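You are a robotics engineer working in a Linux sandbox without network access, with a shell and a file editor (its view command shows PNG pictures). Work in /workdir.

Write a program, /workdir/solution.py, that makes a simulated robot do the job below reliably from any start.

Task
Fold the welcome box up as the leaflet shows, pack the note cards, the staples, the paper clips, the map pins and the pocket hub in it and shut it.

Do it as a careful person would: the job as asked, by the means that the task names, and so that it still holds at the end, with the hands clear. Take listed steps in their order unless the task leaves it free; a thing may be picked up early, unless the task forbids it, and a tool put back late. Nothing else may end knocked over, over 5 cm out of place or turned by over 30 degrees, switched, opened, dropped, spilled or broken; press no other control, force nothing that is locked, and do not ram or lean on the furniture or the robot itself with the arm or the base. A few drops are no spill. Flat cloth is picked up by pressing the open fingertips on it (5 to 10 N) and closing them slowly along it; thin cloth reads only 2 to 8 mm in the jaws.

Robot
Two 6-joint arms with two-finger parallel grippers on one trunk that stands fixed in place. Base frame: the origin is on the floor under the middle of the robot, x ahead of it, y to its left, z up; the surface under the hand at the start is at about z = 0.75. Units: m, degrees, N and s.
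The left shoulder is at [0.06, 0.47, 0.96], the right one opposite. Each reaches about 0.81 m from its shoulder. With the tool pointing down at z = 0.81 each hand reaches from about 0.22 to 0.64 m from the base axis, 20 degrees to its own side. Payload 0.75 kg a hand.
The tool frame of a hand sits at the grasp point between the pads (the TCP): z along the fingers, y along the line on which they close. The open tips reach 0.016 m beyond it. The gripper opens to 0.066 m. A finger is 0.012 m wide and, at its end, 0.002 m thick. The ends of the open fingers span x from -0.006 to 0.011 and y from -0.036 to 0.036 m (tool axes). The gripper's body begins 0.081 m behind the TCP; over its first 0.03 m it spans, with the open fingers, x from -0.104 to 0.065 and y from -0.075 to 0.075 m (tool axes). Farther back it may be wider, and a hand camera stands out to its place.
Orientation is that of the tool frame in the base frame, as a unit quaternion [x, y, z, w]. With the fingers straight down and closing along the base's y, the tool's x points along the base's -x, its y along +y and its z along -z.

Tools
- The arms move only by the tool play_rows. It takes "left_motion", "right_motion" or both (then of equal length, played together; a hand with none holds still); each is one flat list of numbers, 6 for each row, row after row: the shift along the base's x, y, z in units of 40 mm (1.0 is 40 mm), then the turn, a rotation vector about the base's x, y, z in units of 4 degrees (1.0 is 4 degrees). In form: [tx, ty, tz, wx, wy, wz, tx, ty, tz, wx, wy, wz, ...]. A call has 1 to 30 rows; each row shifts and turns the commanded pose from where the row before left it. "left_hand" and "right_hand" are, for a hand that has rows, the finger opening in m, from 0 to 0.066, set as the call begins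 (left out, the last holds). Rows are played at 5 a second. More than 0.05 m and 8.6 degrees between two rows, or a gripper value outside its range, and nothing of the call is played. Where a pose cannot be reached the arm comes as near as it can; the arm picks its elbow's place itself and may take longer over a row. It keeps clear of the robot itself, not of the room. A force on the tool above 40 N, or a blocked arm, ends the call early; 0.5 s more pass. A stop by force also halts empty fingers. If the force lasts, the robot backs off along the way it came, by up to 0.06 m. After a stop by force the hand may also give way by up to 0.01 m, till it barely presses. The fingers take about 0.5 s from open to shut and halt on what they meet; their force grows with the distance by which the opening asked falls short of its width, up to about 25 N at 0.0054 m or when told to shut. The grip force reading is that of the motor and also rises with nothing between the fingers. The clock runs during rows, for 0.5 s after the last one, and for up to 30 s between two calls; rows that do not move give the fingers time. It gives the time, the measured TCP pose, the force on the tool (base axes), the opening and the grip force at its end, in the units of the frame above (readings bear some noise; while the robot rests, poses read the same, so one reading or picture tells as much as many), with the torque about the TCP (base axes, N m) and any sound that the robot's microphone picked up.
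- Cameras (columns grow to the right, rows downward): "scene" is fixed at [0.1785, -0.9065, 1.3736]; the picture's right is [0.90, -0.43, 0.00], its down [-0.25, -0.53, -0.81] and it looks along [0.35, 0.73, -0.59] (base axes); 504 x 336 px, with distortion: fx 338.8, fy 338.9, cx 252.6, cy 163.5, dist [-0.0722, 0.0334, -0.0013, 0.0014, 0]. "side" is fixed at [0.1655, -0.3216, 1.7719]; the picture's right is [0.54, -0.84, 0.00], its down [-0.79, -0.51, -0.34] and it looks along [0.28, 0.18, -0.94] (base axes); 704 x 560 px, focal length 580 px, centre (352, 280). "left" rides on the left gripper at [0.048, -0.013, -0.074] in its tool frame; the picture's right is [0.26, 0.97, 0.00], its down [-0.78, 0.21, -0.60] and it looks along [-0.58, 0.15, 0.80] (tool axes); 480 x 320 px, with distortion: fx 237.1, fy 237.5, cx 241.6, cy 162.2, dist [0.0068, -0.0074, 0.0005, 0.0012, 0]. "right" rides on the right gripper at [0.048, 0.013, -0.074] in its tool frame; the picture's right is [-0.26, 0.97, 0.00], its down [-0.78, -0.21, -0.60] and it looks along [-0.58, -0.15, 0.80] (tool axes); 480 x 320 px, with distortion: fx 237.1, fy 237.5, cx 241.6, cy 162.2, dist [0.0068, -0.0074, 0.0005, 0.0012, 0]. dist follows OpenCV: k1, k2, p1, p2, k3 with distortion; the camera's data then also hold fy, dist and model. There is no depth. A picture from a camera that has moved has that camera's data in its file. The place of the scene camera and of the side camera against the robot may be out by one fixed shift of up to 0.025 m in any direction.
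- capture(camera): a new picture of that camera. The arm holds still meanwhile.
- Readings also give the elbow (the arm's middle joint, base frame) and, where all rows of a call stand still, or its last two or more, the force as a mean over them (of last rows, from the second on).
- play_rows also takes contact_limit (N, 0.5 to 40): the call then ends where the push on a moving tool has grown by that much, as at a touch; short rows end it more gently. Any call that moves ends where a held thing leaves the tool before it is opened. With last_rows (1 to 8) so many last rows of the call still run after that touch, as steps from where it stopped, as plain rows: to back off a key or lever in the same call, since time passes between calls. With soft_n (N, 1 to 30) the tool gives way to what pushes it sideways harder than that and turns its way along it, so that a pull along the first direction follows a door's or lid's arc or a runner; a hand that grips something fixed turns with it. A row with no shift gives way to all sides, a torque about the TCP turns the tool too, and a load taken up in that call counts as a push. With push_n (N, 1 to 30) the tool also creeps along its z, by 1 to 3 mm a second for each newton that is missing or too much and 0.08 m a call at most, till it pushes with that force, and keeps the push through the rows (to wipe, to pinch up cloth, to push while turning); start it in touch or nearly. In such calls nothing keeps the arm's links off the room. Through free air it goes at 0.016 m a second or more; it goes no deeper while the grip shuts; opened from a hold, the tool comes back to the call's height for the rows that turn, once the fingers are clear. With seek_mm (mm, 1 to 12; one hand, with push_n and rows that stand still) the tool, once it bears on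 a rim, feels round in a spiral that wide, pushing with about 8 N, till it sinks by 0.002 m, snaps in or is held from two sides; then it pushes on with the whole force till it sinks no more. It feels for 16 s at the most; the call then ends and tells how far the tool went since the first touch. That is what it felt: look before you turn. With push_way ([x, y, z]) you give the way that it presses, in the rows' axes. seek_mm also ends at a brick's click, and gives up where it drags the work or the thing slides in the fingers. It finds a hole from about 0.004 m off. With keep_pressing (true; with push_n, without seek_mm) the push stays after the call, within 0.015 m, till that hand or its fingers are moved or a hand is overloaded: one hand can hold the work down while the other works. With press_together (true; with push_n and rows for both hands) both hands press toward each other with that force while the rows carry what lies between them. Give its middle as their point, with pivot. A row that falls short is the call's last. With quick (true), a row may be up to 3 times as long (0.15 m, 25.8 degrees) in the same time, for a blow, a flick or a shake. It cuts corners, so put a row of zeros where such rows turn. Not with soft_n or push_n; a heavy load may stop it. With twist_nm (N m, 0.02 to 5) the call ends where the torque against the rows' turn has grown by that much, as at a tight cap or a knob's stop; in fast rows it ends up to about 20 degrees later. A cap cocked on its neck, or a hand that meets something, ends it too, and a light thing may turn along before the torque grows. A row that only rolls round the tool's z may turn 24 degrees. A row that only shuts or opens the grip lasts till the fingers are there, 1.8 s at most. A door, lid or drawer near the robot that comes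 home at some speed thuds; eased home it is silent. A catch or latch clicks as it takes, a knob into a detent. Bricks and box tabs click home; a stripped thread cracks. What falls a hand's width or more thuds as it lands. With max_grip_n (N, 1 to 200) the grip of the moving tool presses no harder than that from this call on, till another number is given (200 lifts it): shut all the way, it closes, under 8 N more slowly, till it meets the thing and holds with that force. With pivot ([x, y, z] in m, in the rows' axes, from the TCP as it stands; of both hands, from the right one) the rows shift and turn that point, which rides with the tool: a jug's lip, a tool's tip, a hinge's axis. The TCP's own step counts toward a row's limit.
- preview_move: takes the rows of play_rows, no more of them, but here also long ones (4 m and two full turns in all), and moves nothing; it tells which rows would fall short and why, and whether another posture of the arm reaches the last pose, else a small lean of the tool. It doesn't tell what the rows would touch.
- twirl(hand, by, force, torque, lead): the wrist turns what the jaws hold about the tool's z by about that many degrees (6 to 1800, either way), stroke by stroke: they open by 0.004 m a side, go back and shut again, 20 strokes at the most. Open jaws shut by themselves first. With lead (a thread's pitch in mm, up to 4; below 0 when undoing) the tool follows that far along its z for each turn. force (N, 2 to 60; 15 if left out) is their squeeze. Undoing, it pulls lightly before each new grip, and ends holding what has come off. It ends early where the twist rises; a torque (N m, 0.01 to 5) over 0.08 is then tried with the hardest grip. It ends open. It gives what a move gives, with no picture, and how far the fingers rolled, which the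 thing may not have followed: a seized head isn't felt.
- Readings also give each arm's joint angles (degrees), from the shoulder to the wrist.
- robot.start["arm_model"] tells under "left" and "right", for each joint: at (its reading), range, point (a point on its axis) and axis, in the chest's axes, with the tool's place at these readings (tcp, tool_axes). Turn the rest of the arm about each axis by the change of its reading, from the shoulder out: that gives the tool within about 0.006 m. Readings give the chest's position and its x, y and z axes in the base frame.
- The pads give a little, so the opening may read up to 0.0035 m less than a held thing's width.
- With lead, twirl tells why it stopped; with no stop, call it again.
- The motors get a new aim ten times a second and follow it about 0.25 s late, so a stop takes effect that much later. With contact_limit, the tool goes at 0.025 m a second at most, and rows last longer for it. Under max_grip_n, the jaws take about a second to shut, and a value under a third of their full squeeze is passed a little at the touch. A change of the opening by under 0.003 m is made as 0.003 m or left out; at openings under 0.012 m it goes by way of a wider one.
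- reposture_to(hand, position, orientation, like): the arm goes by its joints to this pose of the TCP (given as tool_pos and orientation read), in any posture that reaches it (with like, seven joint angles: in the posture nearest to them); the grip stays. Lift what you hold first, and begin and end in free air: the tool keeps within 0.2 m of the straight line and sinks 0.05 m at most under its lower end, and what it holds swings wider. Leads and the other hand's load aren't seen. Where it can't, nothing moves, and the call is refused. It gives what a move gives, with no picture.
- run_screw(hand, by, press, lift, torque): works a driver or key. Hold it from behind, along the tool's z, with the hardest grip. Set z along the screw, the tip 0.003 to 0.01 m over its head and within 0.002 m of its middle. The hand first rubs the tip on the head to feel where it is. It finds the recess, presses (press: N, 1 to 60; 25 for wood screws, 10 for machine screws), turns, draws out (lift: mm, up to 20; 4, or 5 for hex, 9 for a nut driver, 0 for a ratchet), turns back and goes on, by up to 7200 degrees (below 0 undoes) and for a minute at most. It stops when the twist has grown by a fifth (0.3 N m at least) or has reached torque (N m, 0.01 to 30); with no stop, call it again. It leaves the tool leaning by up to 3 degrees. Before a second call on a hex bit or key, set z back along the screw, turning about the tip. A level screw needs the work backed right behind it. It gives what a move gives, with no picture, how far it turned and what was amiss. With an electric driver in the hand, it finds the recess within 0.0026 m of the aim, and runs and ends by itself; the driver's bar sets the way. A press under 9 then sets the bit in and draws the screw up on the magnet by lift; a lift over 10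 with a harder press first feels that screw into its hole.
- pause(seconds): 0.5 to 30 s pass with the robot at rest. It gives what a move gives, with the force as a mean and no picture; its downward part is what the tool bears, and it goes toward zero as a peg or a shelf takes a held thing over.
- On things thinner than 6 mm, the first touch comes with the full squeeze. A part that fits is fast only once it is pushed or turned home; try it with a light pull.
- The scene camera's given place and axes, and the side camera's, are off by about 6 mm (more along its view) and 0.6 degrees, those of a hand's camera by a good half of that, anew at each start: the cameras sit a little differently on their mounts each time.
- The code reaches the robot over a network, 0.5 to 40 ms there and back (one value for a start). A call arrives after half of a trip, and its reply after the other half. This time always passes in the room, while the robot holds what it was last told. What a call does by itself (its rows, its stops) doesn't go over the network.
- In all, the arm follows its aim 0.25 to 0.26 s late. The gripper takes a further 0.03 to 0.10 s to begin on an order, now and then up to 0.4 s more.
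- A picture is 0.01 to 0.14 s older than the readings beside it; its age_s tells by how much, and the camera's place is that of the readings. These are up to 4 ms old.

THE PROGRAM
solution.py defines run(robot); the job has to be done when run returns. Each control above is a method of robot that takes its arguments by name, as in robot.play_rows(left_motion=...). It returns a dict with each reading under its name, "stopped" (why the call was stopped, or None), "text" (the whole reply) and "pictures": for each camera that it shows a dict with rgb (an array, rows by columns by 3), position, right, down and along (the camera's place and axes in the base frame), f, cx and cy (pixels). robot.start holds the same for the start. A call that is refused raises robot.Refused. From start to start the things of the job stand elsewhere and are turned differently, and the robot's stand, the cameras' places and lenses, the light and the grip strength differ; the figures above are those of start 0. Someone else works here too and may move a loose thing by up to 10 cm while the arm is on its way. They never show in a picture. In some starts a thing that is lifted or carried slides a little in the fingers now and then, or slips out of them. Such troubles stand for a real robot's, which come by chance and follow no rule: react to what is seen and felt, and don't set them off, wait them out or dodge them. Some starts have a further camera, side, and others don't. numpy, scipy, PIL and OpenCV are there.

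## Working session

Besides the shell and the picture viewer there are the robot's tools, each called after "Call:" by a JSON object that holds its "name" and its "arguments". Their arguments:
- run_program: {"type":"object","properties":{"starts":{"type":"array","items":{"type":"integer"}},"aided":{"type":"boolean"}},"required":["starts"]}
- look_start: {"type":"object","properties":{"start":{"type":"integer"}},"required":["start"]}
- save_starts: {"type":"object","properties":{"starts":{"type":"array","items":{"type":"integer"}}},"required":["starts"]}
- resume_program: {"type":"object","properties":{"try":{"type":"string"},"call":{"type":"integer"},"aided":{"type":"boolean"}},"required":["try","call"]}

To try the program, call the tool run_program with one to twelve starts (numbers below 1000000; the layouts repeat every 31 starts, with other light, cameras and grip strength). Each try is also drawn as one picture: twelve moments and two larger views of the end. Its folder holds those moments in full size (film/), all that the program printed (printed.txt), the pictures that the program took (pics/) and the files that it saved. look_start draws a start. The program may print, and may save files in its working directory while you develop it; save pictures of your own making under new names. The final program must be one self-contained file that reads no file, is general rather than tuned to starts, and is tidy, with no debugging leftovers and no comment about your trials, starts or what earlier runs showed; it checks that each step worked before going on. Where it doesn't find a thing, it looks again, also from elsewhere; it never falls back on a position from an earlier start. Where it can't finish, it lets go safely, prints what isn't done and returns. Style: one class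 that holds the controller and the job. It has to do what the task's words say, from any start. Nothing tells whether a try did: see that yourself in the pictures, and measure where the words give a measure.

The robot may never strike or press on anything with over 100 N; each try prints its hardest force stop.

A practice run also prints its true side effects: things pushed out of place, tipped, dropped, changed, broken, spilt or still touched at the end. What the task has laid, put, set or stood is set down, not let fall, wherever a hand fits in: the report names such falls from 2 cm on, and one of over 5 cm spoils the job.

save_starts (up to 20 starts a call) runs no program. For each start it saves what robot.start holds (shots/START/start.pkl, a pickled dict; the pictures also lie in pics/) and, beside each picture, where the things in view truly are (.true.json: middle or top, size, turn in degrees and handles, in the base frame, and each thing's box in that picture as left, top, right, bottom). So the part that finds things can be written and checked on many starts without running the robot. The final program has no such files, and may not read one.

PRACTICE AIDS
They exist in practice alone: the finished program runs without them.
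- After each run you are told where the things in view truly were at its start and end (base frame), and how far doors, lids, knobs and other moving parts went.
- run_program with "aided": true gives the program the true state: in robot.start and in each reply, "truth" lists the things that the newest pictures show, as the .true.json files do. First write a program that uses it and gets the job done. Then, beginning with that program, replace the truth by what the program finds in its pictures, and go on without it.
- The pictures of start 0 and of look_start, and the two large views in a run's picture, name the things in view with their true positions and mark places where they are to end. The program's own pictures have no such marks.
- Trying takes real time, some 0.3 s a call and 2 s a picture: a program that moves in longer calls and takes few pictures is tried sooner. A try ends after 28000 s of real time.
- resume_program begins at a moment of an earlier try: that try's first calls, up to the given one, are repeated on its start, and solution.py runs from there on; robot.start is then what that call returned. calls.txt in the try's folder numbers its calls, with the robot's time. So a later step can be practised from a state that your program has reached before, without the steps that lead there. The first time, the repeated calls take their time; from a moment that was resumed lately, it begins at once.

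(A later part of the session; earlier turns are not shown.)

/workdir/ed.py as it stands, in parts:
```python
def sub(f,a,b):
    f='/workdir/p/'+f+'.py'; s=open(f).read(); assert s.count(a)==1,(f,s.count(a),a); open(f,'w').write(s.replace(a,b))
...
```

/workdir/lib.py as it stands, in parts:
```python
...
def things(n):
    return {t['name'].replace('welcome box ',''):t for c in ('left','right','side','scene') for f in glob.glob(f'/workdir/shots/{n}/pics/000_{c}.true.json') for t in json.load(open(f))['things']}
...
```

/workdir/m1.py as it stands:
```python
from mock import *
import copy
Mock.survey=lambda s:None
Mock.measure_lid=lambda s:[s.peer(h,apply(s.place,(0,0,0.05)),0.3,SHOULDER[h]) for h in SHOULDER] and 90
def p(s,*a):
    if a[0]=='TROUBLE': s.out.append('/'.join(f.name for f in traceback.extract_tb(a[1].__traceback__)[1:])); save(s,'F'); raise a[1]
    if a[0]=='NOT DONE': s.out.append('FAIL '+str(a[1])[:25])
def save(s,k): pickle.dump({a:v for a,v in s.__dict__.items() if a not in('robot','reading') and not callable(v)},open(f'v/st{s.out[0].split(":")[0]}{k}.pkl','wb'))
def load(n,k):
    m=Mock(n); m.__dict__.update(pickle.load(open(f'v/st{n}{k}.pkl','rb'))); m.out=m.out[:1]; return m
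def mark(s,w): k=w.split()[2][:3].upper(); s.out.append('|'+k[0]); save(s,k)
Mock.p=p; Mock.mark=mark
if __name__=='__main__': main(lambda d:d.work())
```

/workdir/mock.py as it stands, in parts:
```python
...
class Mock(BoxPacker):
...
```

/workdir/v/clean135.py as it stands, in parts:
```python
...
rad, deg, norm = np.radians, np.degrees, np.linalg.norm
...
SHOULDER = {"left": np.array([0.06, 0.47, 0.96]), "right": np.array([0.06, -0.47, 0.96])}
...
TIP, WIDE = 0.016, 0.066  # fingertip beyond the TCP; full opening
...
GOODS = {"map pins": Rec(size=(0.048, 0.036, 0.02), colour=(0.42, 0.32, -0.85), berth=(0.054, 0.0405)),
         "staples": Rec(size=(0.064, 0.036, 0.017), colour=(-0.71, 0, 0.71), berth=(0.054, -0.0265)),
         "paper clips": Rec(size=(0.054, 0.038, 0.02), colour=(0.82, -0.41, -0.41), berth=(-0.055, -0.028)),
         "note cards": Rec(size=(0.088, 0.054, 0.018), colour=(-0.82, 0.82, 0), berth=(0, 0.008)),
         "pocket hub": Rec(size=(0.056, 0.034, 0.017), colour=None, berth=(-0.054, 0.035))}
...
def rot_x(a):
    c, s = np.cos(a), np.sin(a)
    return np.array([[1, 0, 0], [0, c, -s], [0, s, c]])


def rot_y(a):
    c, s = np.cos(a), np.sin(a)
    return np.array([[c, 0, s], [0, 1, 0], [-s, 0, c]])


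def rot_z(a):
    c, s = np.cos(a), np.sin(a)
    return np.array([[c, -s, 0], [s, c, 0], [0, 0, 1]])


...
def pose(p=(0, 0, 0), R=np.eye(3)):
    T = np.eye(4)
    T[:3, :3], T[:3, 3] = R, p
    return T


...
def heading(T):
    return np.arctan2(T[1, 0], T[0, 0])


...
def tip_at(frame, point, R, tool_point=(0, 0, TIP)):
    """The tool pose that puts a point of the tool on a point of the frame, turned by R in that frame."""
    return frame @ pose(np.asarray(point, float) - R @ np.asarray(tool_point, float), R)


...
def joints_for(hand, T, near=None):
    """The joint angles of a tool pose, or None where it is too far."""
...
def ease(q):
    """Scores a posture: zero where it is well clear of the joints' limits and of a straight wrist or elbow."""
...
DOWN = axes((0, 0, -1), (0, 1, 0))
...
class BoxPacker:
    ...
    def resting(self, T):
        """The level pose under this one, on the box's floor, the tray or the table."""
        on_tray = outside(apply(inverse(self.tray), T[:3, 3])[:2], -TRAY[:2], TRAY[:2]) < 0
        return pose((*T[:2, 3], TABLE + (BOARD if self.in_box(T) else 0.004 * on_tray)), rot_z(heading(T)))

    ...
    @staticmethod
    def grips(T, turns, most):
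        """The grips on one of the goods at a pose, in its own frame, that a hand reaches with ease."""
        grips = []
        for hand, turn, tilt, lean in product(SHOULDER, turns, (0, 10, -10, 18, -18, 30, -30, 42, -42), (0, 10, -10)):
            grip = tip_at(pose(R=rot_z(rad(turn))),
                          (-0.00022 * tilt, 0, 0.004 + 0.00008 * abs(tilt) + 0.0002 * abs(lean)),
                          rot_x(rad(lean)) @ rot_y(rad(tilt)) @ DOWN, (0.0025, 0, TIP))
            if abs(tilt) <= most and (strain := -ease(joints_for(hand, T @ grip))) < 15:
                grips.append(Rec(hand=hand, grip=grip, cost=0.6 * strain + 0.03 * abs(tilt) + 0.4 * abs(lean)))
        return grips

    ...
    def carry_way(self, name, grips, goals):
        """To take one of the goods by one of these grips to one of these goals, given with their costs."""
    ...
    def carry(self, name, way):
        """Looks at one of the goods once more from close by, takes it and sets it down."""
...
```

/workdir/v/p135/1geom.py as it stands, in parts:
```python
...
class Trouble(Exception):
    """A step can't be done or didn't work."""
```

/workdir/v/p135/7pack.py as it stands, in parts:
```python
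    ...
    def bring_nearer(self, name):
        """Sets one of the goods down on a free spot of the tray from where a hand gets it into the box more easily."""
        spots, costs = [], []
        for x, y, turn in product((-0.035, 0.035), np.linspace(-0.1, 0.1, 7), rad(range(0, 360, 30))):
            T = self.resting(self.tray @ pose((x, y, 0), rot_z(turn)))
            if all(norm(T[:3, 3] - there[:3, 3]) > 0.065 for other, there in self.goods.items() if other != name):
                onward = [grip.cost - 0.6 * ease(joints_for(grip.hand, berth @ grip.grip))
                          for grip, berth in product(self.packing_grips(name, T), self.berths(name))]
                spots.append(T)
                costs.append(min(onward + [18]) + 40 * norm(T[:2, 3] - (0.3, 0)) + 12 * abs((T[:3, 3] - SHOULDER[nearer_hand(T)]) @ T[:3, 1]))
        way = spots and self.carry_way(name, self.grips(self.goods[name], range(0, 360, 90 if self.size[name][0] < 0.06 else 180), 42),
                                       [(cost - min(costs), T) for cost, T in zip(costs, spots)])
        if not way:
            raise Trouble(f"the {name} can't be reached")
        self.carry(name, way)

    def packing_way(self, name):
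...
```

```bash
cd /workdir; ./mk; ls runs | tail -14; cat > t70.py <<'E'
from m1 import *
m=Mock(19)
print(m.tray[:3,3],deg(heading(m.tray)),{k:(np.round(v['centre'],3).tolist(),v['yaw']) for k,v in m.tr.items() if k in GOODS})
for x in (0.70,0.71,0.716,0.725,0.735):
  T=m.resting(pose((x,0.205,0),rot_z(rad(-56))))
  print(x, norm(T[:3,3]-SHOULDER['left']))
  for turn in (0,180):
    for tilt in (30,42,50,58,-30,-42,-50,-58):
      r=[]
      for off in (0,0.015):
       for lean in (0,10,-10,20,-20,30,-30):
        grip = tip_at(pose(R=rot_z(rad(turn))), (-0.00022 * tilt+off*np.sign(tilt), 0, 0.004 + 0.00008 * abs(tilt) + 0.0002 * abs(lean)), rot_x(rad(lean)) @ rot_y(rad(tilt)) @ DOWN, (0.0025, 0, TIP))
        r.append(-ease(joints_for('left',T@grip)))
      if np.isfinite(r).any(): print('  ',turn,tilt,np.round(r))
E
OMP_NUM_THREADS=1 python3 t70.py; cat > t71.py <<'E'
from lib import *
for n in range(31):
    tr=things(n); o=[]
    for k in GOODS:
        if k in tr:
            c=np.array(tr[k]['centre']); h='left' if c[1]>0 else 'right'; d=c-SHOULDER[h]
            o.append('%s %.3f/%3.0f'%(k[:4],norm(d[:2]),abs((tr[k]['yaw']-deg(np.arctan2(d[1],d[0]))+90)%180-90)))
    print(n,' '.join(o))
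E
python3 t71.py
```

```text
133_start340
134_start330
135_start341
135_start343
135_start346
135_start347
135_start348
135_start349
135_start352
135_start358
135_start360
135_start361
135_start362
135_start371
[0.616 0.152 0.75 ] 122.0 {'note cards': ([0.71, 0.206, 0.763], -55.0), 'staples': ([0.622, 0.185, 0.762], 30.0), 'paper clips': ([0.658, 0.13, 0.764], 35.0), 'map pins': ([0.537, 0.138, 0.764], 28.0), 'pocket hub': ([0.574, 0.081, 0.762], 34.0)}
0.7 0.7226762760738724
   0 -30 [inf 20. inf 10. inf  5. inf 27. 12. inf  4. inf  2. inf]
   0 -42 [18.  9. inf  5. inf 23. inf 12.  5. 24.  3. inf 27. inf]
   0 -50 [14.  8. 23.  6. inf 18. inf  9.  6. 17.  4. 28. 21. inf]
   0 -58 [13.  9. 19.  9. 27. 29. inf 10.  7. 14. 12. 21. 36. 31.]
   180 30 [inf inf 18. inf 10. inf  5. 24. inf 12. inf  5. inf  3.]
   180 42 [18. 33.  9. inf  5. inf 25. 12. 23.  6. inf  4. inf 28.]
   180 50 [14. 22.  8. inf  6. inf 18.  9. 16.  5. 27.  4. inf 21.]
   180 58 [12. 18.  9. 26. 10. inf 29. 10. 14.  7. 20. 12. 30. 30.]
0.71 0.7315469909718718
   0 -30 [inf 28. inf 15. inf  8. inf inf 18. inf  8. inf  4. inf]
   0 -42 [25. 14. inf  7. inf 18. inf 17.  9. inf  4. inf 23. inf]
   0 -50 [19. 11. 31.  7. inf 15. inf 13.  8. 22.  5. inf 14. inf]
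   0 -58 [17. 11. 24.  9. 37. 25. inf 12.  9. 18.  9. 27. 28. inf]
   180 30 [inf inf 26. inf 14. inf  8. inf inf 17. inf  8. inf  5.]
   180 42 [24. inf 14. inf  7. inf 20. 17. 32.  8. inf  5. inf 24.]
   180 50 [18. 29. 11. inf  7. inf 13. 13. 22.  8. inf  5. inf 14.]
   180 58 [16. 23. 11. 35.  9. inf 25. 12. 18.  9. 26.  9. inf 27.]
0.716 0.7368833014799562
   0 -30 [inf inf inf 18. inf 11. inf inf 22. inf 11. inf  5. inf]
   0 -42 [32. 17. inf 10. inf 15. inf 21. 11. inf  6. inf 20. inf]
   0 -50 [22. 14. inf  9. inf 15. inf 16.  9. 27.  6. inf 10. inf]
   0 -58 [19. 13. 28. 10. inf 23. inf 15. 10. 21.  8. 32. 26. inf]
   180 30 [inf inf inf inf 17. inf 10. inf inf 21. inf 11. inf  6.]
   180 42 [29. inf 16. inf  9. inf 17. 20. inf 11. inf  6. inf 21.]
   180 50 [22. inf 13. inf  9. inf 13. 16. 25.  9. inf  6. inf 10.]
   180 58 [19. 27. 13. inf 10. inf 23. 14. 21. 10. 31.  8. inf 25.]
0.725 0.7449067055678853
   0 -30 [inf inf inf 24. inf 15. inf inf inf inf 16. inf  9. inf]
   0 -42 [inf 22. inf 13. inf 11. inf 29. 15. inf  8. inf 15. inf]
   0 -50 [29. 18. inf 12. inf 14. inf 21. 13. inf  8. inf 11. inf]
   0 -58 [24. 17. inf 12. inf 19. inf 19. 12. 27. 10. inf 22. inf]
   180 30 [inf inf inf inf 23. inf 14. inf inf 28. inf 15. inf  9.]
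   180 42 [inf inf 22. inf 13. inf 12. 27. inf 15. inf  8. inf 17.]
   180 50 [28. inf 18. inf 11. inf 13. 20. 34. 12. inf  8. inf  9.]
   180 58 [24. 35. 17. inf 12. inf 19. 18. 26. 12. inf  9. inf 22.]
0.735 0.7538474646770393
   0 -30 [inf inf inf inf inf 20. inf inf inf inf 22. inf 13. inf]
   0 -42 [inf 32. inf 18. inf 14. inf inf 21. inf 12. inf 11. inf]
   0 -50 [inf 24. inf 16. inf 14. inf 28. 17. inf 11. inf 12. inf]
   0 -58 [32. 22. inf 16. inf 14. inf 24. 17. 36. 12. inf 18. inf]
   180 30 [inf inf inf inf inf inf 19. inf inf inf inf 21. inf 13.]
   180 42 [inf inf 30. inf 18. inf 14. inf inf 20. inf 12. inf 12.]
   180 50 [inf inf 23. inf 16. inf 14. 27. inf 17. inf 11. inf 11.]
   180 58 [31. inf 22. inf 16. inf 14. 24. 35. 16. inf 11. inf 18.]
0 map  0.613/ 32 stap 0.535/ 40 pape 0.492/ 39 note 0.453/ 41 pock 0.574/ 32
1 map  0.650/ 56 stap 0.605/ 66 pape 0.544/ 68 note 0.551/ 12 pock 0.591/ 59
2 map  0.631/ 55 stap 0.582/ 65 pape 0.522/ 67 note 0.526/ 13 pock 0.573/ 57
3 map  0.684/  2 stap 0.587/  0 pape 0.587/  1 note 0.501/ 88 pock 0.683/  2
4 map  0.630/ 14 stap 0.535/ 14 pape 0.551/ 16 note 0.460/ 75 pock 0.643/ 14
5 map  0.426/  3 stap 0.523/  0 pape 0.531/ 12 note 0.611/ 83 pock 0.435/ 12
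6 map  0.403/ 80 stap 0.432/ 65 pape 0.375/ 56 note 0.455/ 41 pock 0.338/ 71
7 map  0.509/ 80 stap 0.499/ 89 pape 0.564/ 84 note 0.528/  3 pock 0.575/ 75
8 map  0.535/ 42 stap 0.465/ 48 pape 0.513/ 48 note 0.433/ 37 pock 0.578/ 41
9 map  0.663/ 74 stap 0.576/ 16 pape 0.593/ 17 note 0.501/ 73 pock 0.684/ 16
10 map  0.545/ 83 stap 0.568/ 72 pape 0.508/ 64 note 0.580/ 32 pock 0.480/ 75
11 map  0.703/ 14 stap 0.611/ 19 pape 0.589/ 18 note 0.520/ 66 pock 0.684/ 15
12 map  0.600/ 55 stap 0.549/ 61 pape 0.606/ 60 note 0.536/ 24 pock 0.653/ 53
13 map  0.672/ 69 stap 0.583/ 24 pape 0.609/ 25 note 0.517/ 65 pock 0.695/ 22
14 map  0.619/ 45 stap 0.552/ 50 pape 0.601/ 49 note 0.521/ 36 pock 0.664/ 43
15 map  0.452/ 66 stap 0.420/ 76 pape 0.483/ 73 note 0.433/  7 pock 0.513/ 64
16 map  0.526/ 59 stap 0.584/ 49 pape 0.539/ 39 note 0.628/ 54 pock 0.473/ 48
17 map  0.413/ 20 stap 0.505/ 18 pape 0.532/ 29 note 0.595/ 68 pock 0.447/ 33
18 map  0.413/ 10 stap 0.509/  6 pape 0.510/  6 note 0.594/ 88 pock 0.413/  6
19 map  0.581/ 63 stap 0.630/ 57 pape 0.688/ 65 note 0.702/ 33 pock 0.645/ 71
20 map  0.665/ 12 stap 0.572/ 16 pape 0.552/ 15 note 0.481/ 68 pock 0.648/ 12
21 map  0.614/ 33 stap 0.536/ 41 pape 0.493/ 40 note 0.456/ 39 pock 0.574/ 34
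22 map  0.498/ 71 stap 0.534/ 63 pape 0.595/ 71 note 0.599/ 28 pock 0.564/ 79
23 map  0.505/ 38 stap 0.583/ 34 pape 0.625/ 43 note 0.670/ 54 pock 0.552/ 49
24 map  0.355/ 62 stap 0.412/ 48 pape 0.369/ 36 note 0.458/ 57 pock 0.301/ 49
25 map  0.476/ 14 stap 0.571/ 14 pape 0.593/ 25 note 0.661/ 71 pock 0.503/ 28
26 map  0.312/ 21 stap 0.404/ 18 pape 0.432/ 31 note 0.494/ 67 pock 0.349/ 37
27 map  0.437/ 59 stap 0.496/ 48 pape 0.453/ 37 note 0.542/ 56 pock 0.384/ 47
28 map  0.599/ 26 stap 0.514/ 33 pape 0.477/ 31 note 0.429/ 49 pock 0.565/ 26
29 map  0.571/ 54 stap 0.522/ 65 pape 0.461/ 67 note 0.467/ 12 pock 0.514/ 56
30 map  0.365/ 65 stap 0.412/ 55 pape 0.471/ 64 note 0.487/ 37 pock 0.430/ 74
```

```bash
cd /workdir; time OMP_NUM_THREADS=1 timeout 570 python3 m1.py 19 1 2 3 9 11 12 13 14 16 20 23 25 | cut -c1-400; OMP_NUM_THREADS=1 timeout 300 python3 m7.py 19 1 2 3 9 11 12 13 14 16 20 23 25
```

```text
19:(39,-21,187) |B r8 >(39,-18,171) r3 |S r3 >(35,-18,171) r4 >(35,-12,171) l5 |E >(35,-15,187) r4 l10 r0 |F >(38,-9,155) r6 >(44,-9,171) r5 r3 >(41,-6,163) r2 >(39,-6,179) r11 |B l4 pins29/0 |M l4 ples18/9 |S lips7/38 l10 lips18/9 |P l13 ards38/7 |N  hub0/29 >(38,-3,195) l4  hub29/0 |P >(38,-3,179) r8 |L T1562 cpu23
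1:(38,-20,158) |B r3 >(41,-23,166) r3 |S r3 >(40,-23,166) r6 >(40,-26,182) r13 |E r3 >(37,-23,190) l6 r1 |F r3 >(44,-17,142) r6 >(44,-14,158) r3 >(34,-14,174) r6 r15 |B >(34,-8,206) l7 pins29/9 |M l2 ples10/10 |S l2 lips10/0 |P l3 ards29/0 |N l4  hub29/0 |P >(32,-11,174) r8 |L T1478 cpu16
2:(46,-25,168) |B r5 r7 |S r3 r4 >(43,-28,176) r5 >(42,-22,184) r8 |E r3 l6 r1 |F r3 >(45,-16,144) r6 >(49,-16,152) r3 >(36,-13,168) r6 r15 |B l14 pins38/0 |M l8 ples18/0 |S >(33,-13,184) l18 lips18/9 |P l12 ards29/0 |N l27  hub38/7 |P r8 |L T1453 cpu17
3:(40,-19,154) |B r3 |S r3 >(37,-19,146) r3 >(35,-13,146) l6 |E >(37,-16,186) r3 >(37,-13,186) l4 r0 |F r5 >(40,-4,162) r5 r3 r2 r14 |B l5 pins38/0 |M l2 ples10/0 |S >(38,-1,170) l4 lips18/0 |P l3 ards10/0 |N l11  hub38/0 |P r8 |L T1438 cpu17
9:(34,-22,194) |B >(32,-13,194) r15 >(29,-10,186) r3 >(41,-31,178) r3 |S r3 r4 r3 >(38,-22,186) r8 |E r3 l3 r1 |F r3 >(44,-16,146) r6 r4 >(35,-10,170) r3 r12 |B l4 pins38/0 |M l2 ples18/0 |S >(34,-7,178) l5 lips18/0 |P l4 ards29/0 |N >(32,-4,178) l6  hub38/0 |P r8 |L T1485 cpu13
11:(48,-32,31) |B r8 >(44,-32,71) r4 |S >(45,-29,55) r5 >(48,-29,31) r3 >(45,-29,23) r3 |E r2 >(38,-11,47) r7 r1 |F >(51,-11,95) r3 >(54,-11,143) r5 r4 >(47,-5,151) r6 >(41,-2,159) r13 |B l13 pins38/0 |M l2 ples18/0 |S >(39,-2,167) l7 lips18/9 |P l3 ards18/0 |N >(35,-2,175) l7  hub38/0 |P r8 |L T1494 cpu25
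12:(45,-13,150) |B >(41,-13,150) r3 r2 |S r3 r7 >(33,-16,150) r3 r8 |E >(36,-16,182) r4 >(36,-13,166) l3 r0 |F >(36,-4,166) r4 >(36,-1,190) r5 r3 r2 r13 |B l2 pins29/0 |M l2 ples0/0 |S l2 lips10/10 |P l2 ards10/0 |N l6  hub29/9 |P >(38,2,182) r8 |L T1418 cpu18
13:(41,-25,183) |B r3 >(36,-22,167) r4 |S r3 >(41,-22,183) r8 |E r3 l3 r1 |F r3 >(44,-19,143) r6 >(44,-16,159) r3 >(36,-13,175) r6 r14 |B l9 pins38/0 |M l5 ples18/0 |S >(33,-10,183) l5 lips18/9 |P l5 ards29/0 |N l11  hub38/7 |P r8 |L T1466 cpu14
14:(39,-19,155) |B r3 |S r3 >(36,-19,147) r3 >(34,-13,147) l6 |E >(34,-16,187) r3 l10 r0 |F >(37,-1,163) r3 >(39,-1,187) r6 r3 r2 r11 |B l2 pins29/0 |M l1 ples0/0 |S l2 lips18/0 |P l3 ards18/0 |N l6  hub29/9 |P r8 |L T1403 cpu13
16:(39,-14,178) |B r7 >(40,-17,170) r3 |S r3 >(36,-20,170) r3 r8 |E >(39,-20,178) r4 l9 r0 |F >(40,-20,178) r3 >(40,-11,154) r6 r3 r8 >(39,-8,178) r11 |B l6 pins29/0 |M l2 ples18/0 |S >(37,-5,186) l2 lips18/0 |P l9 ards29/9 |N l10  hub29/9 |P r8 |L T1473 cpu21
20:(48,-19,179) |B >(44,-19,171) r7 >(47,-22,163) r7 |S r3 >(41,-25,163) r4 >(39,-22,179) r8 |E r3 l7 r0 |F >(45,-7,155) r3 >(51,-19,171) r5 r3 >(41,-10,171) r6 r14 |B >(39,-7,179) l5 pins38/0 |M l1 ples10/0 |S >(36,-7,187) l5 lips18/0 |P l4 ards29/0 |N l12  hub38/0 |P r8 |L T1464 cpu18
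23:(48,-18,155) |B >(45,-18,147) r3 |S r3 r8 >(39,-21,139) r4 >(34,-12,147) l3 |E >(34,-15,187) r4 l10 r0 |F >(37,-6,163) r5 >(39,-6,187) r5 r3 r12 |B l4 pins29/0 |M l2 ples10/0 |S l13 lips18/0 |P l13 ards38/7 |N >(34,-3,179) l5  hub29/0 |P r8 |L T1444 cpu14
25:(40,-27,195) |B r3 >(39,-21,163) r3 |S r3 r7 >(37,-24,179) r10 |E r4 l7 r0 |F >(45,-12,155) r7 >(46,-15,171) r5 r3 >(39,-12,171) r6 r15 |B >(36,-9,163) l11 pins29/0 |M l2 ples10/0 |S >(31,-9,179) l4 lips18/0 |P r16 ards38/0 |N l13  hub29/9 |P r8 |L T1488 cpu16
19:(39,-21,187) l4 pins29/0 l12 ples18/9 lips7/38 l10 lips18/9 FAIL the note cards can't be reached cpu2
1:(38,-20,158) >(32,-11,182) l17 pins38/7 l4 ples18/9 l9 lips18/9 l3 ards29/0 >(34,-8,206) l4  hub29/0 cpu2
2:(46,-25,168) l19 pins38/0 l8 ples18/0 >(33,-13,184) l18 lips18/9 l12 ards29/0 l29  hub38/7 cpu5
3:(40,-19,154) l8 pins38/0 l2 ples18/0 >(38,-1,170) l3 lips18/0 l2 ards10/0 l11  hub38/0 cpu1
9:(34,-22,194) l4 pins38/0 l1 ples18/0 >(34,-7,178) l5 lips18/0 l5 ards18/0 l11  hub38/7 cpu1
11:(48,-32,31) FAIL the map pins can't be reached cpu0
12:(45,-13,150) l3 pins29/0 l2 ples10/0 l2 lips18/9 l2 ards10/0 l14  hub38/7 cpu1
13:(41,-25,183) l10 pins38/0 l5 ples18/0 >(33,-10,183) l3 lips18/9 l5 ards29/0 l14  hub38/7 cpu1
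14:(39,-19,155) l5 pins38/0 l2 ples10/0 l1 lips18/9 l3 ards18/0 l11  hub38/7 cpu1
16:(39,-14,178) l6 pins29/0 l2 ples18/0 >(37,-5,186) l2 lips18/0 l8 ards29/9 l10  hub29/9 cpu1
20:(48,-19,179) >(39,-7,179) l5 pins38/0 l1 ples10/0 >(36,-7,187) l5 lips18/0 l4 ards29/0 l11  hub38/0 cpu2
23:(48,-18,155) l4 pins29/0 l2 ples18/0 >(36,-6,203) l18 lips18/9 FAIL the note cards can't be reached cpu3
25:(40,-27,195) >(36,-9,163) l8 pins29/0 l2 ples10/0 >(31,-9,179) l4 lips18/0 r17 ards38/0 l13  hub29/9 cpu3
real	1m54.488s
user	3m43.176s
sys	0m0.675s
```

```bash
cd /workdir; grep -n "def rated" -A26 p/2arm.py; grep -n "^GOOD\|^POOR\|GOOD, POOR" p/*.py; python3 - <<'E'
from ed import *
sub('7pack','''        for hand, turn, tilt, lean in product(SHOULDER, turns, (0, 10, -10, 18, -18, 30, -30, 42, -42), (0, 10, -10)):
            grip = tip_at(pose(R=rot_z(rad(turn))), (-0.00022 * tilt, 0, 0.004 + 0.00008 * abs(tilt) + 0.0002 * abs(lean)),
                          rot_x(rad(lean)) @ rot_y(rad(tilt)) @ DOWN, (0.0025, 0, TIP))
            if abs(tilt) <= most and (strain := -ease(joints_for(hand, T @ grip))) < 15:''','''        for hand, turn, tilt, lean in product(SHOULDER, turns, (0, 10, -10, 18, -18, 30, -30, 42, -42), (0, 10, -10)):
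            grip = tip_at(pose(R=rot_z(rad(turn))), ((short / 42 - 0.00022) * tilt, 0, 0.004 + 0.00008 * abs(tilt) + 0.0002 * abs(lean)),
                          rot_x(rad(lean)) @ rot_y(rad(tilt)) @ DOWN, (0.0025, 0, TIP))
            if abs(tilt) <= most and (strain := -ease(joints_for(hand, T @ grip))) < (28 if short else 15):''')
sub('7pack','def grips(T, turns, most):','def grips(T, turns, most, short=0.0):')
sub('7pack','''"""The grips on one of the goods at a pose, in its own frame, that a hand reaches with ease."""''','''"""The grips that a hand reaches on one of the goods, in its own frame, up to this much short of its middle."""''')
sub('7pack','''        way = spots and self.carry_way(name, self.grips(self.goods[name], range(0, 360, 90 if self.size[name][0] < 0.06 else 180), 42),
                                       [(cost - min(costs), T) for cost, T in zip(costs, spots)])
        if not way:
            raise Trouble(f"the {name} can't be reached")
        self.carry(name, way)
''','''        length, goals = self.size[name][0], [(cost - min(costs), T) for cost, T in zip(costs, spots)]
        for short in (0, length / 5):
            grips = self.grips(self.goods[name], range(0, 360, 90 if length < 0.06 else 180), 42, short)
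            if way := goals and self.carry_way(name, grips, goals):
                return self.carry(name, way)
        raise Trouble(f"the {name} can't be reached")
''')
E
./mk; sed -i 's/^    for k in GOODS: m.tr\[k\]/    m.tray=pose(d)@m.tray\n    for k in GOODS: m.tr[k]/' m7.py; for D in 0.008 0.015 0.025; do D=$D OMP_NUM_THREADS=1 timeout 300 python3 m7.py 19 1 2 9 11 13 23 25; done
```

```text
248:    def rated(self, ways, pose_of, steps, opening, touch, angles, spread):
249-        """The ways that their arms follow with ease and room, best first, down to a spread of scores."""
250-        for way in ways:
251-            way.score = -way.cost
252-            for step in (steps[-1], steps[0], steps[len(steps) // 2]):
253-                if way.score > self.bar:
254-                    way.score = min(way.score, ease(joints_for(way.hand, pose_of(way, *step))) - way.cost)
255-        found, bar = [], self.bar
256-        for way in sorted(ways, key=lambda way: -way.score):
257-            if way.score <= bar:
258-                break
259-            way.poses = [pose_of(way, *step) for step in steps]
260-            way.path = joint_path(way.hand, in_rows(way.poses[0], way.poses, 0.2, 40))
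261-            if way.path:
262-                way.score = min(map(ease, way.path)) - way.cost - 0.5 * np.abs(np.diff(way.path, axis=0)).sum()
263-                way.score += tightness(self.room(way.hand, way.path, opening, touch, angles)) if way.score > bar else 0
264-                if way.score > bar:
265-                    way.cloud, bar = self.cloud(way.hand, way.path, opening), max(bar, way.score - spread)
266-                    found.append(way)
267-        return sorted(found, key=lambda way: -way.score)
268-
269-    def best(self, ways, pose_of, steps, opening, holds=(), moves=(), touch=np.inf):
270-        """The best way or None; with holds, also the one for the other hand while panels move to these angles."""
271-        ways = self.rated(ways, pose_of, steps, opening, touch, dict.fromkeys(moves, np.nan), 8 if holds else 0)
272-        if not ways or not holds:
273-            return ways[0] if ways else None
274-        holds = self.rated([hold for hold in holds if any(way.hand != hold.hand for way in ways)], self.over,
p/1geom.py:38:GOOD, POOR = -6, -45  # scores of a way that needs no bettering, and of a useless one
p/1geom.py:50:GOODS = {"map pins": Rec(size=(0.048, 0.036, 0.02), colour=(0.42, 0.32, -0.85), berth=(0.054, 0.0405)),
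19:(39,-21,187) l4 pins29/0 l8 ples18/9 lips7/38 l10 lips18/9 ards38/7 l3 ards29/0  hub0/38 >(38,-3,195) l4  hub29/0 cpu3
1:(38,-20,158) >(32,-11,182) l12 pins29/9 l3 ples18/9 l9 lips18/9 l3 ards29/0 >(32,-8,190) l7  hub29/0 cpu2
2:(46,-25,168) l15 pins38/0 l8 ples18/0 >(33,-13,184) l18 lips18/9 l12 ards29/0 l28  hub38/7 cpu5
9:(34,-22,194) l4 pins38/0 l1 ples18/0 >(34,-7,178) l5 lips18/0 l4 ards29/0 l10  hub38/7 cpu1
11:(48,-32,31) l15 pins38/7 l2 ples18/0 >(39,-2,167) l6 lips18/9 l3 ards18/0 >(36,-2,175) l10  hub38/0 cpu2
13:(41,-25,183) l9 pins38/0 l5 ples18/0 >(33,-10,183) l4 lips18/9 l5 ards29/0 l11  hub38/7 cpu1
23:(48,-18,155) l4 pins29/0 l2 ples18/0 >(36,-6,203) l15 lips18/9 ards38/7 l3 ards18/0 l4  hub29/0 cpu4
25:(40,-27,195) >(34,-12,171) l16 pins29/0 l2 ples18/0 >(31,-9,179) l4 lips18/0 r16 ards38/0 l13  hub29/9 cpu4
19:(39,-21,187) l4 pins29/0 l12 ples18/9 lips7/38 l10 lips18/9 ards38/7 l4 ards29/0  hub0/38 >(38,-0,179) l5  hub29/0 cpu3
1:(38,-20,158) >(32,-11,182) l17 pins38/7 l4 ples18/9 l9 lips18/9 l3 ards29/0 >(34,-8,206) l4  hub29/0 cpu2
2:(46,-25,168) l19 pins38/0 l8 ples18/0 >(33,-13,176) l23 lips18/9 l15 ards29/0  hub0/10 r6  hub29/0 cpu30
9:(34,-22,194) l4 pins38/0 l1 ples18/0 >(34,-7,178) l5 lips18/0 l5 ards18/0 l11  hub38/7 cpu1
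11:(48,-32,31) pins38/7 l9 pins38/0 l4 ples18/0 >(36,-2,167) l4 lips18/0 l2 ards10/0 l13  hub38/0 cpu2
13:(41,-25,183) l10 pins38/0 l5 ples18/0 >(33,-10,183) l3 lips18/9 l5 ards29/0 l14  hub38/7 cpu2
23:(48,-18,155) l4 pins29/0 l2 ples18/0 >(36,-6,203) l18 lips18/9 ards38/7 FAIL the left arm can't follow its path cpu4
25:(40,-27,195) >(34,-12,171) l15 pins29/0 l2 ples18/0 >(33,-12,195) l7 lips18/0 r11 ards38/7 l16  hub38/0 cpu3
19:(39,-21,187) l6 pins29/0 ples38/7 l2 ples18/0 lips7/38 l10 lips18/9 ards38/7 FAIL the left arm can't follow its path cpu2
1:(38,-20,158) pins7/38 FAIL the map pins can't be gripped cpu0
2:(46,-25,168) >(33,-13,176) l18 pins38/7 l10 ples18/9 l23 lips18/9 l14 ards29/0  hub0/18 r6  hub29/0 cpu26
9:(34,-22,194) l8 pins38/0 l1 ples18/0 >(34,-7,178) l4 lips18/0 l5 ards18/0 l13  hub38/7 cpu1
11:(48,-32,31) pins38/7 FAIL the left arm can't follow its path cpu0
13:(41,-25,183) l12 pins38/0 l5 ples18/0 >(33,-10,183) l2 lips18/9 l5 ards29/0  hub38/7 >(32,-7,175) l6  hub29/9 cpu2
23:(48,-18,155) l4 pins29/0 l2 ples18/0 >(34,-6,195) l23 lips18/9 FAIL the note cards can't be reached cpu5
25:(40,-27,195) >(34,-12,171) l14 pins29/0 l2 ples18/0 >(34,-15,219) l11 lips18/0 r11 ards38/7 >(36,-12,235) l10  hub38/0 cpu4
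```

```bash
cd /workdir; ls runs/135_start358 runs/135_start358/film; tail -22 runs/135_start358/calls.txt | cut -c1-200
```

```text
runs/135_start358:
calls.txt
film
film.png
pics
printed.txt
solution.py

runs/135_start358/film:
00_0s.png
01_55s.png
02_112s.png
03_213s.png
04_333s.png
05_513s.png
06_785s.png
07_972s.png
08_1200s.png
09_1480s.png
10_1829s.png
11_2181s.png
1055 2142.7 s play_rows
1056 2143.6 s play_rows
1057 2144.5 s play_rows
1058 2145.2 s play_rows
1059 2146.2 s play_rows
1060 2146.9 s play_rows
1061 2147.8 s play_rows
1062 2148.9 s play_rows
1063 2149.8 s play_rows
1064 2151.1 s play_rows
1065 2151.8 s play_rows
1066 2153.3 s play_rows
1067 2154.8 s play_rows
1068 2161.3 s pause
1069 2164.1 s play_rows
1070 2165.0 s play_rows
1071 2167.4 s play_rows
1072 2167.4 s capture
1073 2170.4 s play_rows
1074 2170.4 s capture
1075 2174.8 s play_rows
1076 2180.6 s play_rows
```

View /workdir/runs/135_start358/film.png

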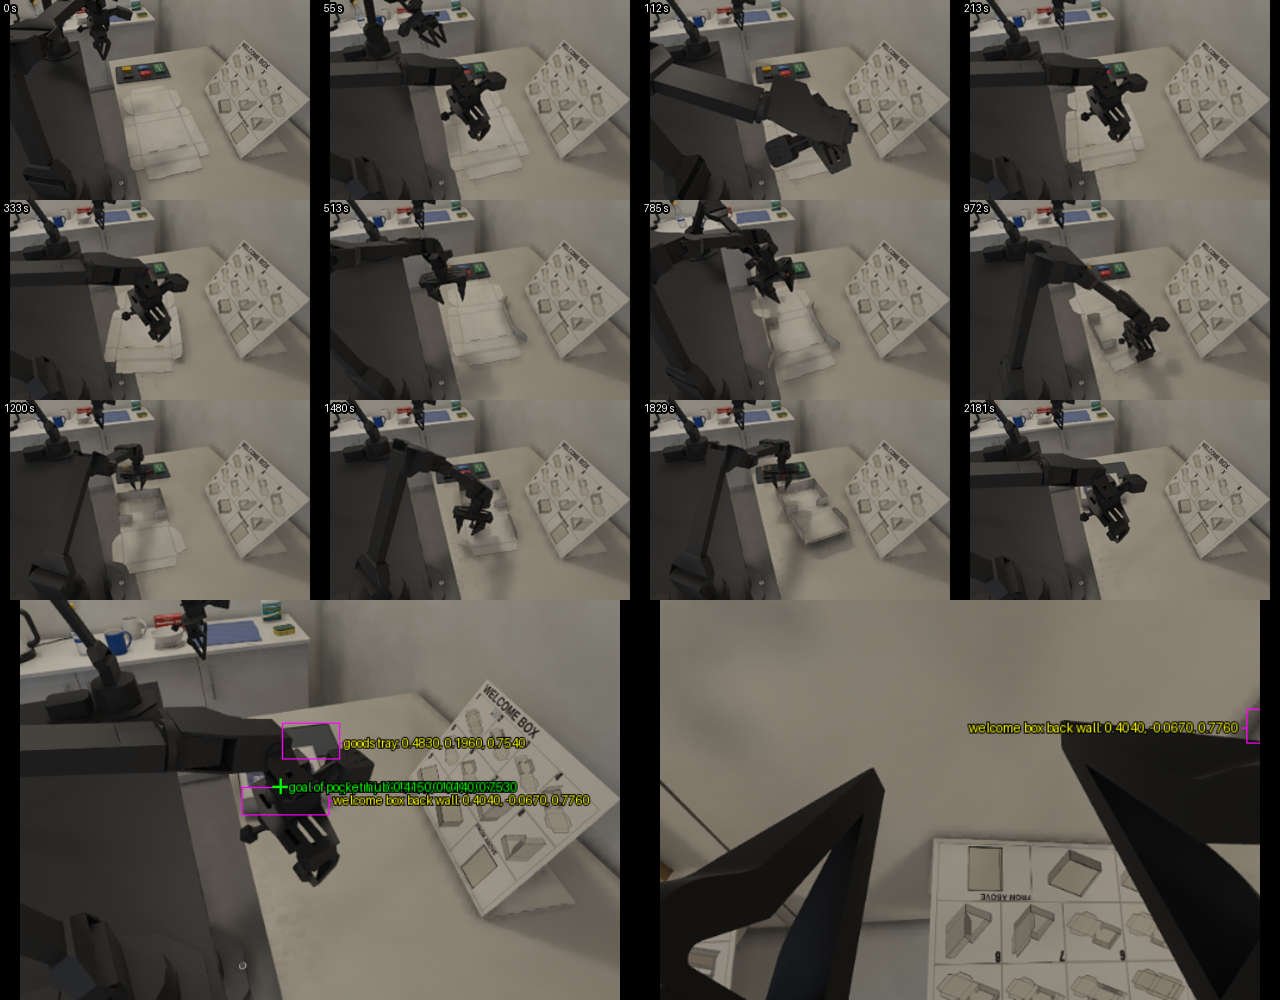

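```bash
cd /workdir; for r in runs/133_start*; do echo $r; grep -a -n "swept\|short \| in \|down\| off\|^.* lid [0-9]" $r/out.txt | tail -5 | cut -c1-330; done
```

```text
runs/133_start310
117:821 spot s 0.71 0.1 0.5 -0.7 in [ 54. -24.  11.] 90 t0
125:848 spot pc 0.71 -0.3 1.4 0.3 in [-52. -29.  13.] 90 t0
131:865 spot nc 0.58 1.7 1.4 -0.1 in [-0. 10. 12.] 90 t0
139:892 spot ph 0.98 0.8 2.0 0.0 in [-51.  38.  11.] 90 t0
145:MARK shutting the lid 948 t 1963.7
runs/133_start312
124:815 spot s 0.70 1.8 3.5 2.5 in [ 56. -29.  21.] 90 t19
131:830 spot pc 0.69 -4.2 3.1 -0.8 in [-54. -26.  13.] 89 t0
140:847 spot nc 0.70 0.5 1.4 0.4 in [ 1. 13. 12.] 90 t0
149:874 spot ph 0.81 -1.0 4.5 0.8 in [-54.  41.  11.] 90 t0
153:MARK shutting the lid 918 t 1939.4
runs/133_start315
125:861 spot s 0.77 1.4 -0.4 0.4 in [ 55. -26.  11.] 90 t0
132:877 spot pc 0.63 -0.8 2.5 0.5 in [-55. -27.  13.] 90 t0
140:895 spot nc 0.53 -0.1 2.1 0.6 in [-1.  7. 12.] 89 t0
153:925 spot ph 0.85 -1.2 2.4 -3.3 in [-54.  35.  11.] 90 t0
159:MARK shutting the lid 980 t 1989.0
runs/133_start316
136:894 spot s 0.73 -0.1 1.7 -0.8 in [ 56. -25.  11.] 90 t0
142:913 spot pc 0.52 -1.4 2.3 0.3 in [-56. -24.  13.] 90 t0
148:928 spot nc 0.57 -1.5 4.8 0.2 in [ 1.  8. 12.] 89 t0
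156:954 spot ph 0.81 -1.5 -0.6 1.8 in [-54.  39.  11.] 88 t0
160:MARK shutting the lid 998 t 2025.6
runs/133_start317
122:835 spot s 0.72 1.0 2.4 0.6 in [ 53. -25.  11.] 90 t0
130:863 spot pc 0.68 2.3 2.9 0.1 in [-54. -27.  13.] 89 t0
136:879 spot nc 0.54 2.2 3.1 -0.0 in [-1. 10. 12.] 90 t0
142:895 spot ph 0.69 0.9 5.7 -0.1 in [-58.  37.  11.] 91 t0
146:MARK shutting the lid 939 t 1927.3
runs/133_start318
132:863 spot s 0.70 0.6 0.6 2.2 in [ 52. -26.  11.] 90 t0
140:890 spot pc 0.65 0.9 0.2 -0.2 in [-54. -24.  13.] 90 t0
146:908 spot nc 0.70 2.1 0.9 -0.2 in [-2. 13. 12.] 91 t0
155:926 spot ph 0.88 -0.1 0.4 -0.8 in [-56.  44.  11.] 92 t0
163:MARK shutting the lid 990 t 2153.4
runs/133_start330
153:990 spot s 0.63 2.8 -1.3 1.5 in [ 56. -19.  11.] 89 t0
181:1056 spot pc 0.77 -1.4 0.5 0.2 in [-53. -26.  22.] 88 t90
187:1072 spot nc 0.64 -0.7 1.4 0.0 in [ 1. 10. 12.] 90 t0
193:1095 spot ph 0.93 -1.2 0.4 2.1 in [-58.  44.  11.] 90 t0
197:MARK shutting the lid 1139 t 2344.1
runs/133_start331
144:979 spot s 0.72 -1.9 -0.3 -0.0 in [ 51. -25.  11.] 90 t0
150:994 spot pc 0.61 -2.5 1.9 -2.2 in [-52. -25.  13.] 90 t0
156:1011 spot nc 0.53 -1.5 0.8 0.3 in [ 1.  6. 12.] 91 t0
164:1038 spot ph 0.80 -3.0 1.8 -0.3 in [-54.  35.  11.] 90 t0
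168:MARK shutting the lid 1082 t 2163.0
runs/133_start340
127:884 spot s 0.69 0.4 2.0 -1.8 in [ 54. -26.  11.] 90 t0
133:899 spot pc 0.66 -0.1 1.1 2.4 in [-55. -26.  13.] 90 t0
139:914 spot nc 0.57 0.9 1.7 0.3 in [ 1. 12. 12.] 90 t0
146:930 spot ph 0.82 0.2 0.9 1.4 in [-52.  37.  11.] 90 t0
150:MARK shutting the lid 974 t 1999.3
```

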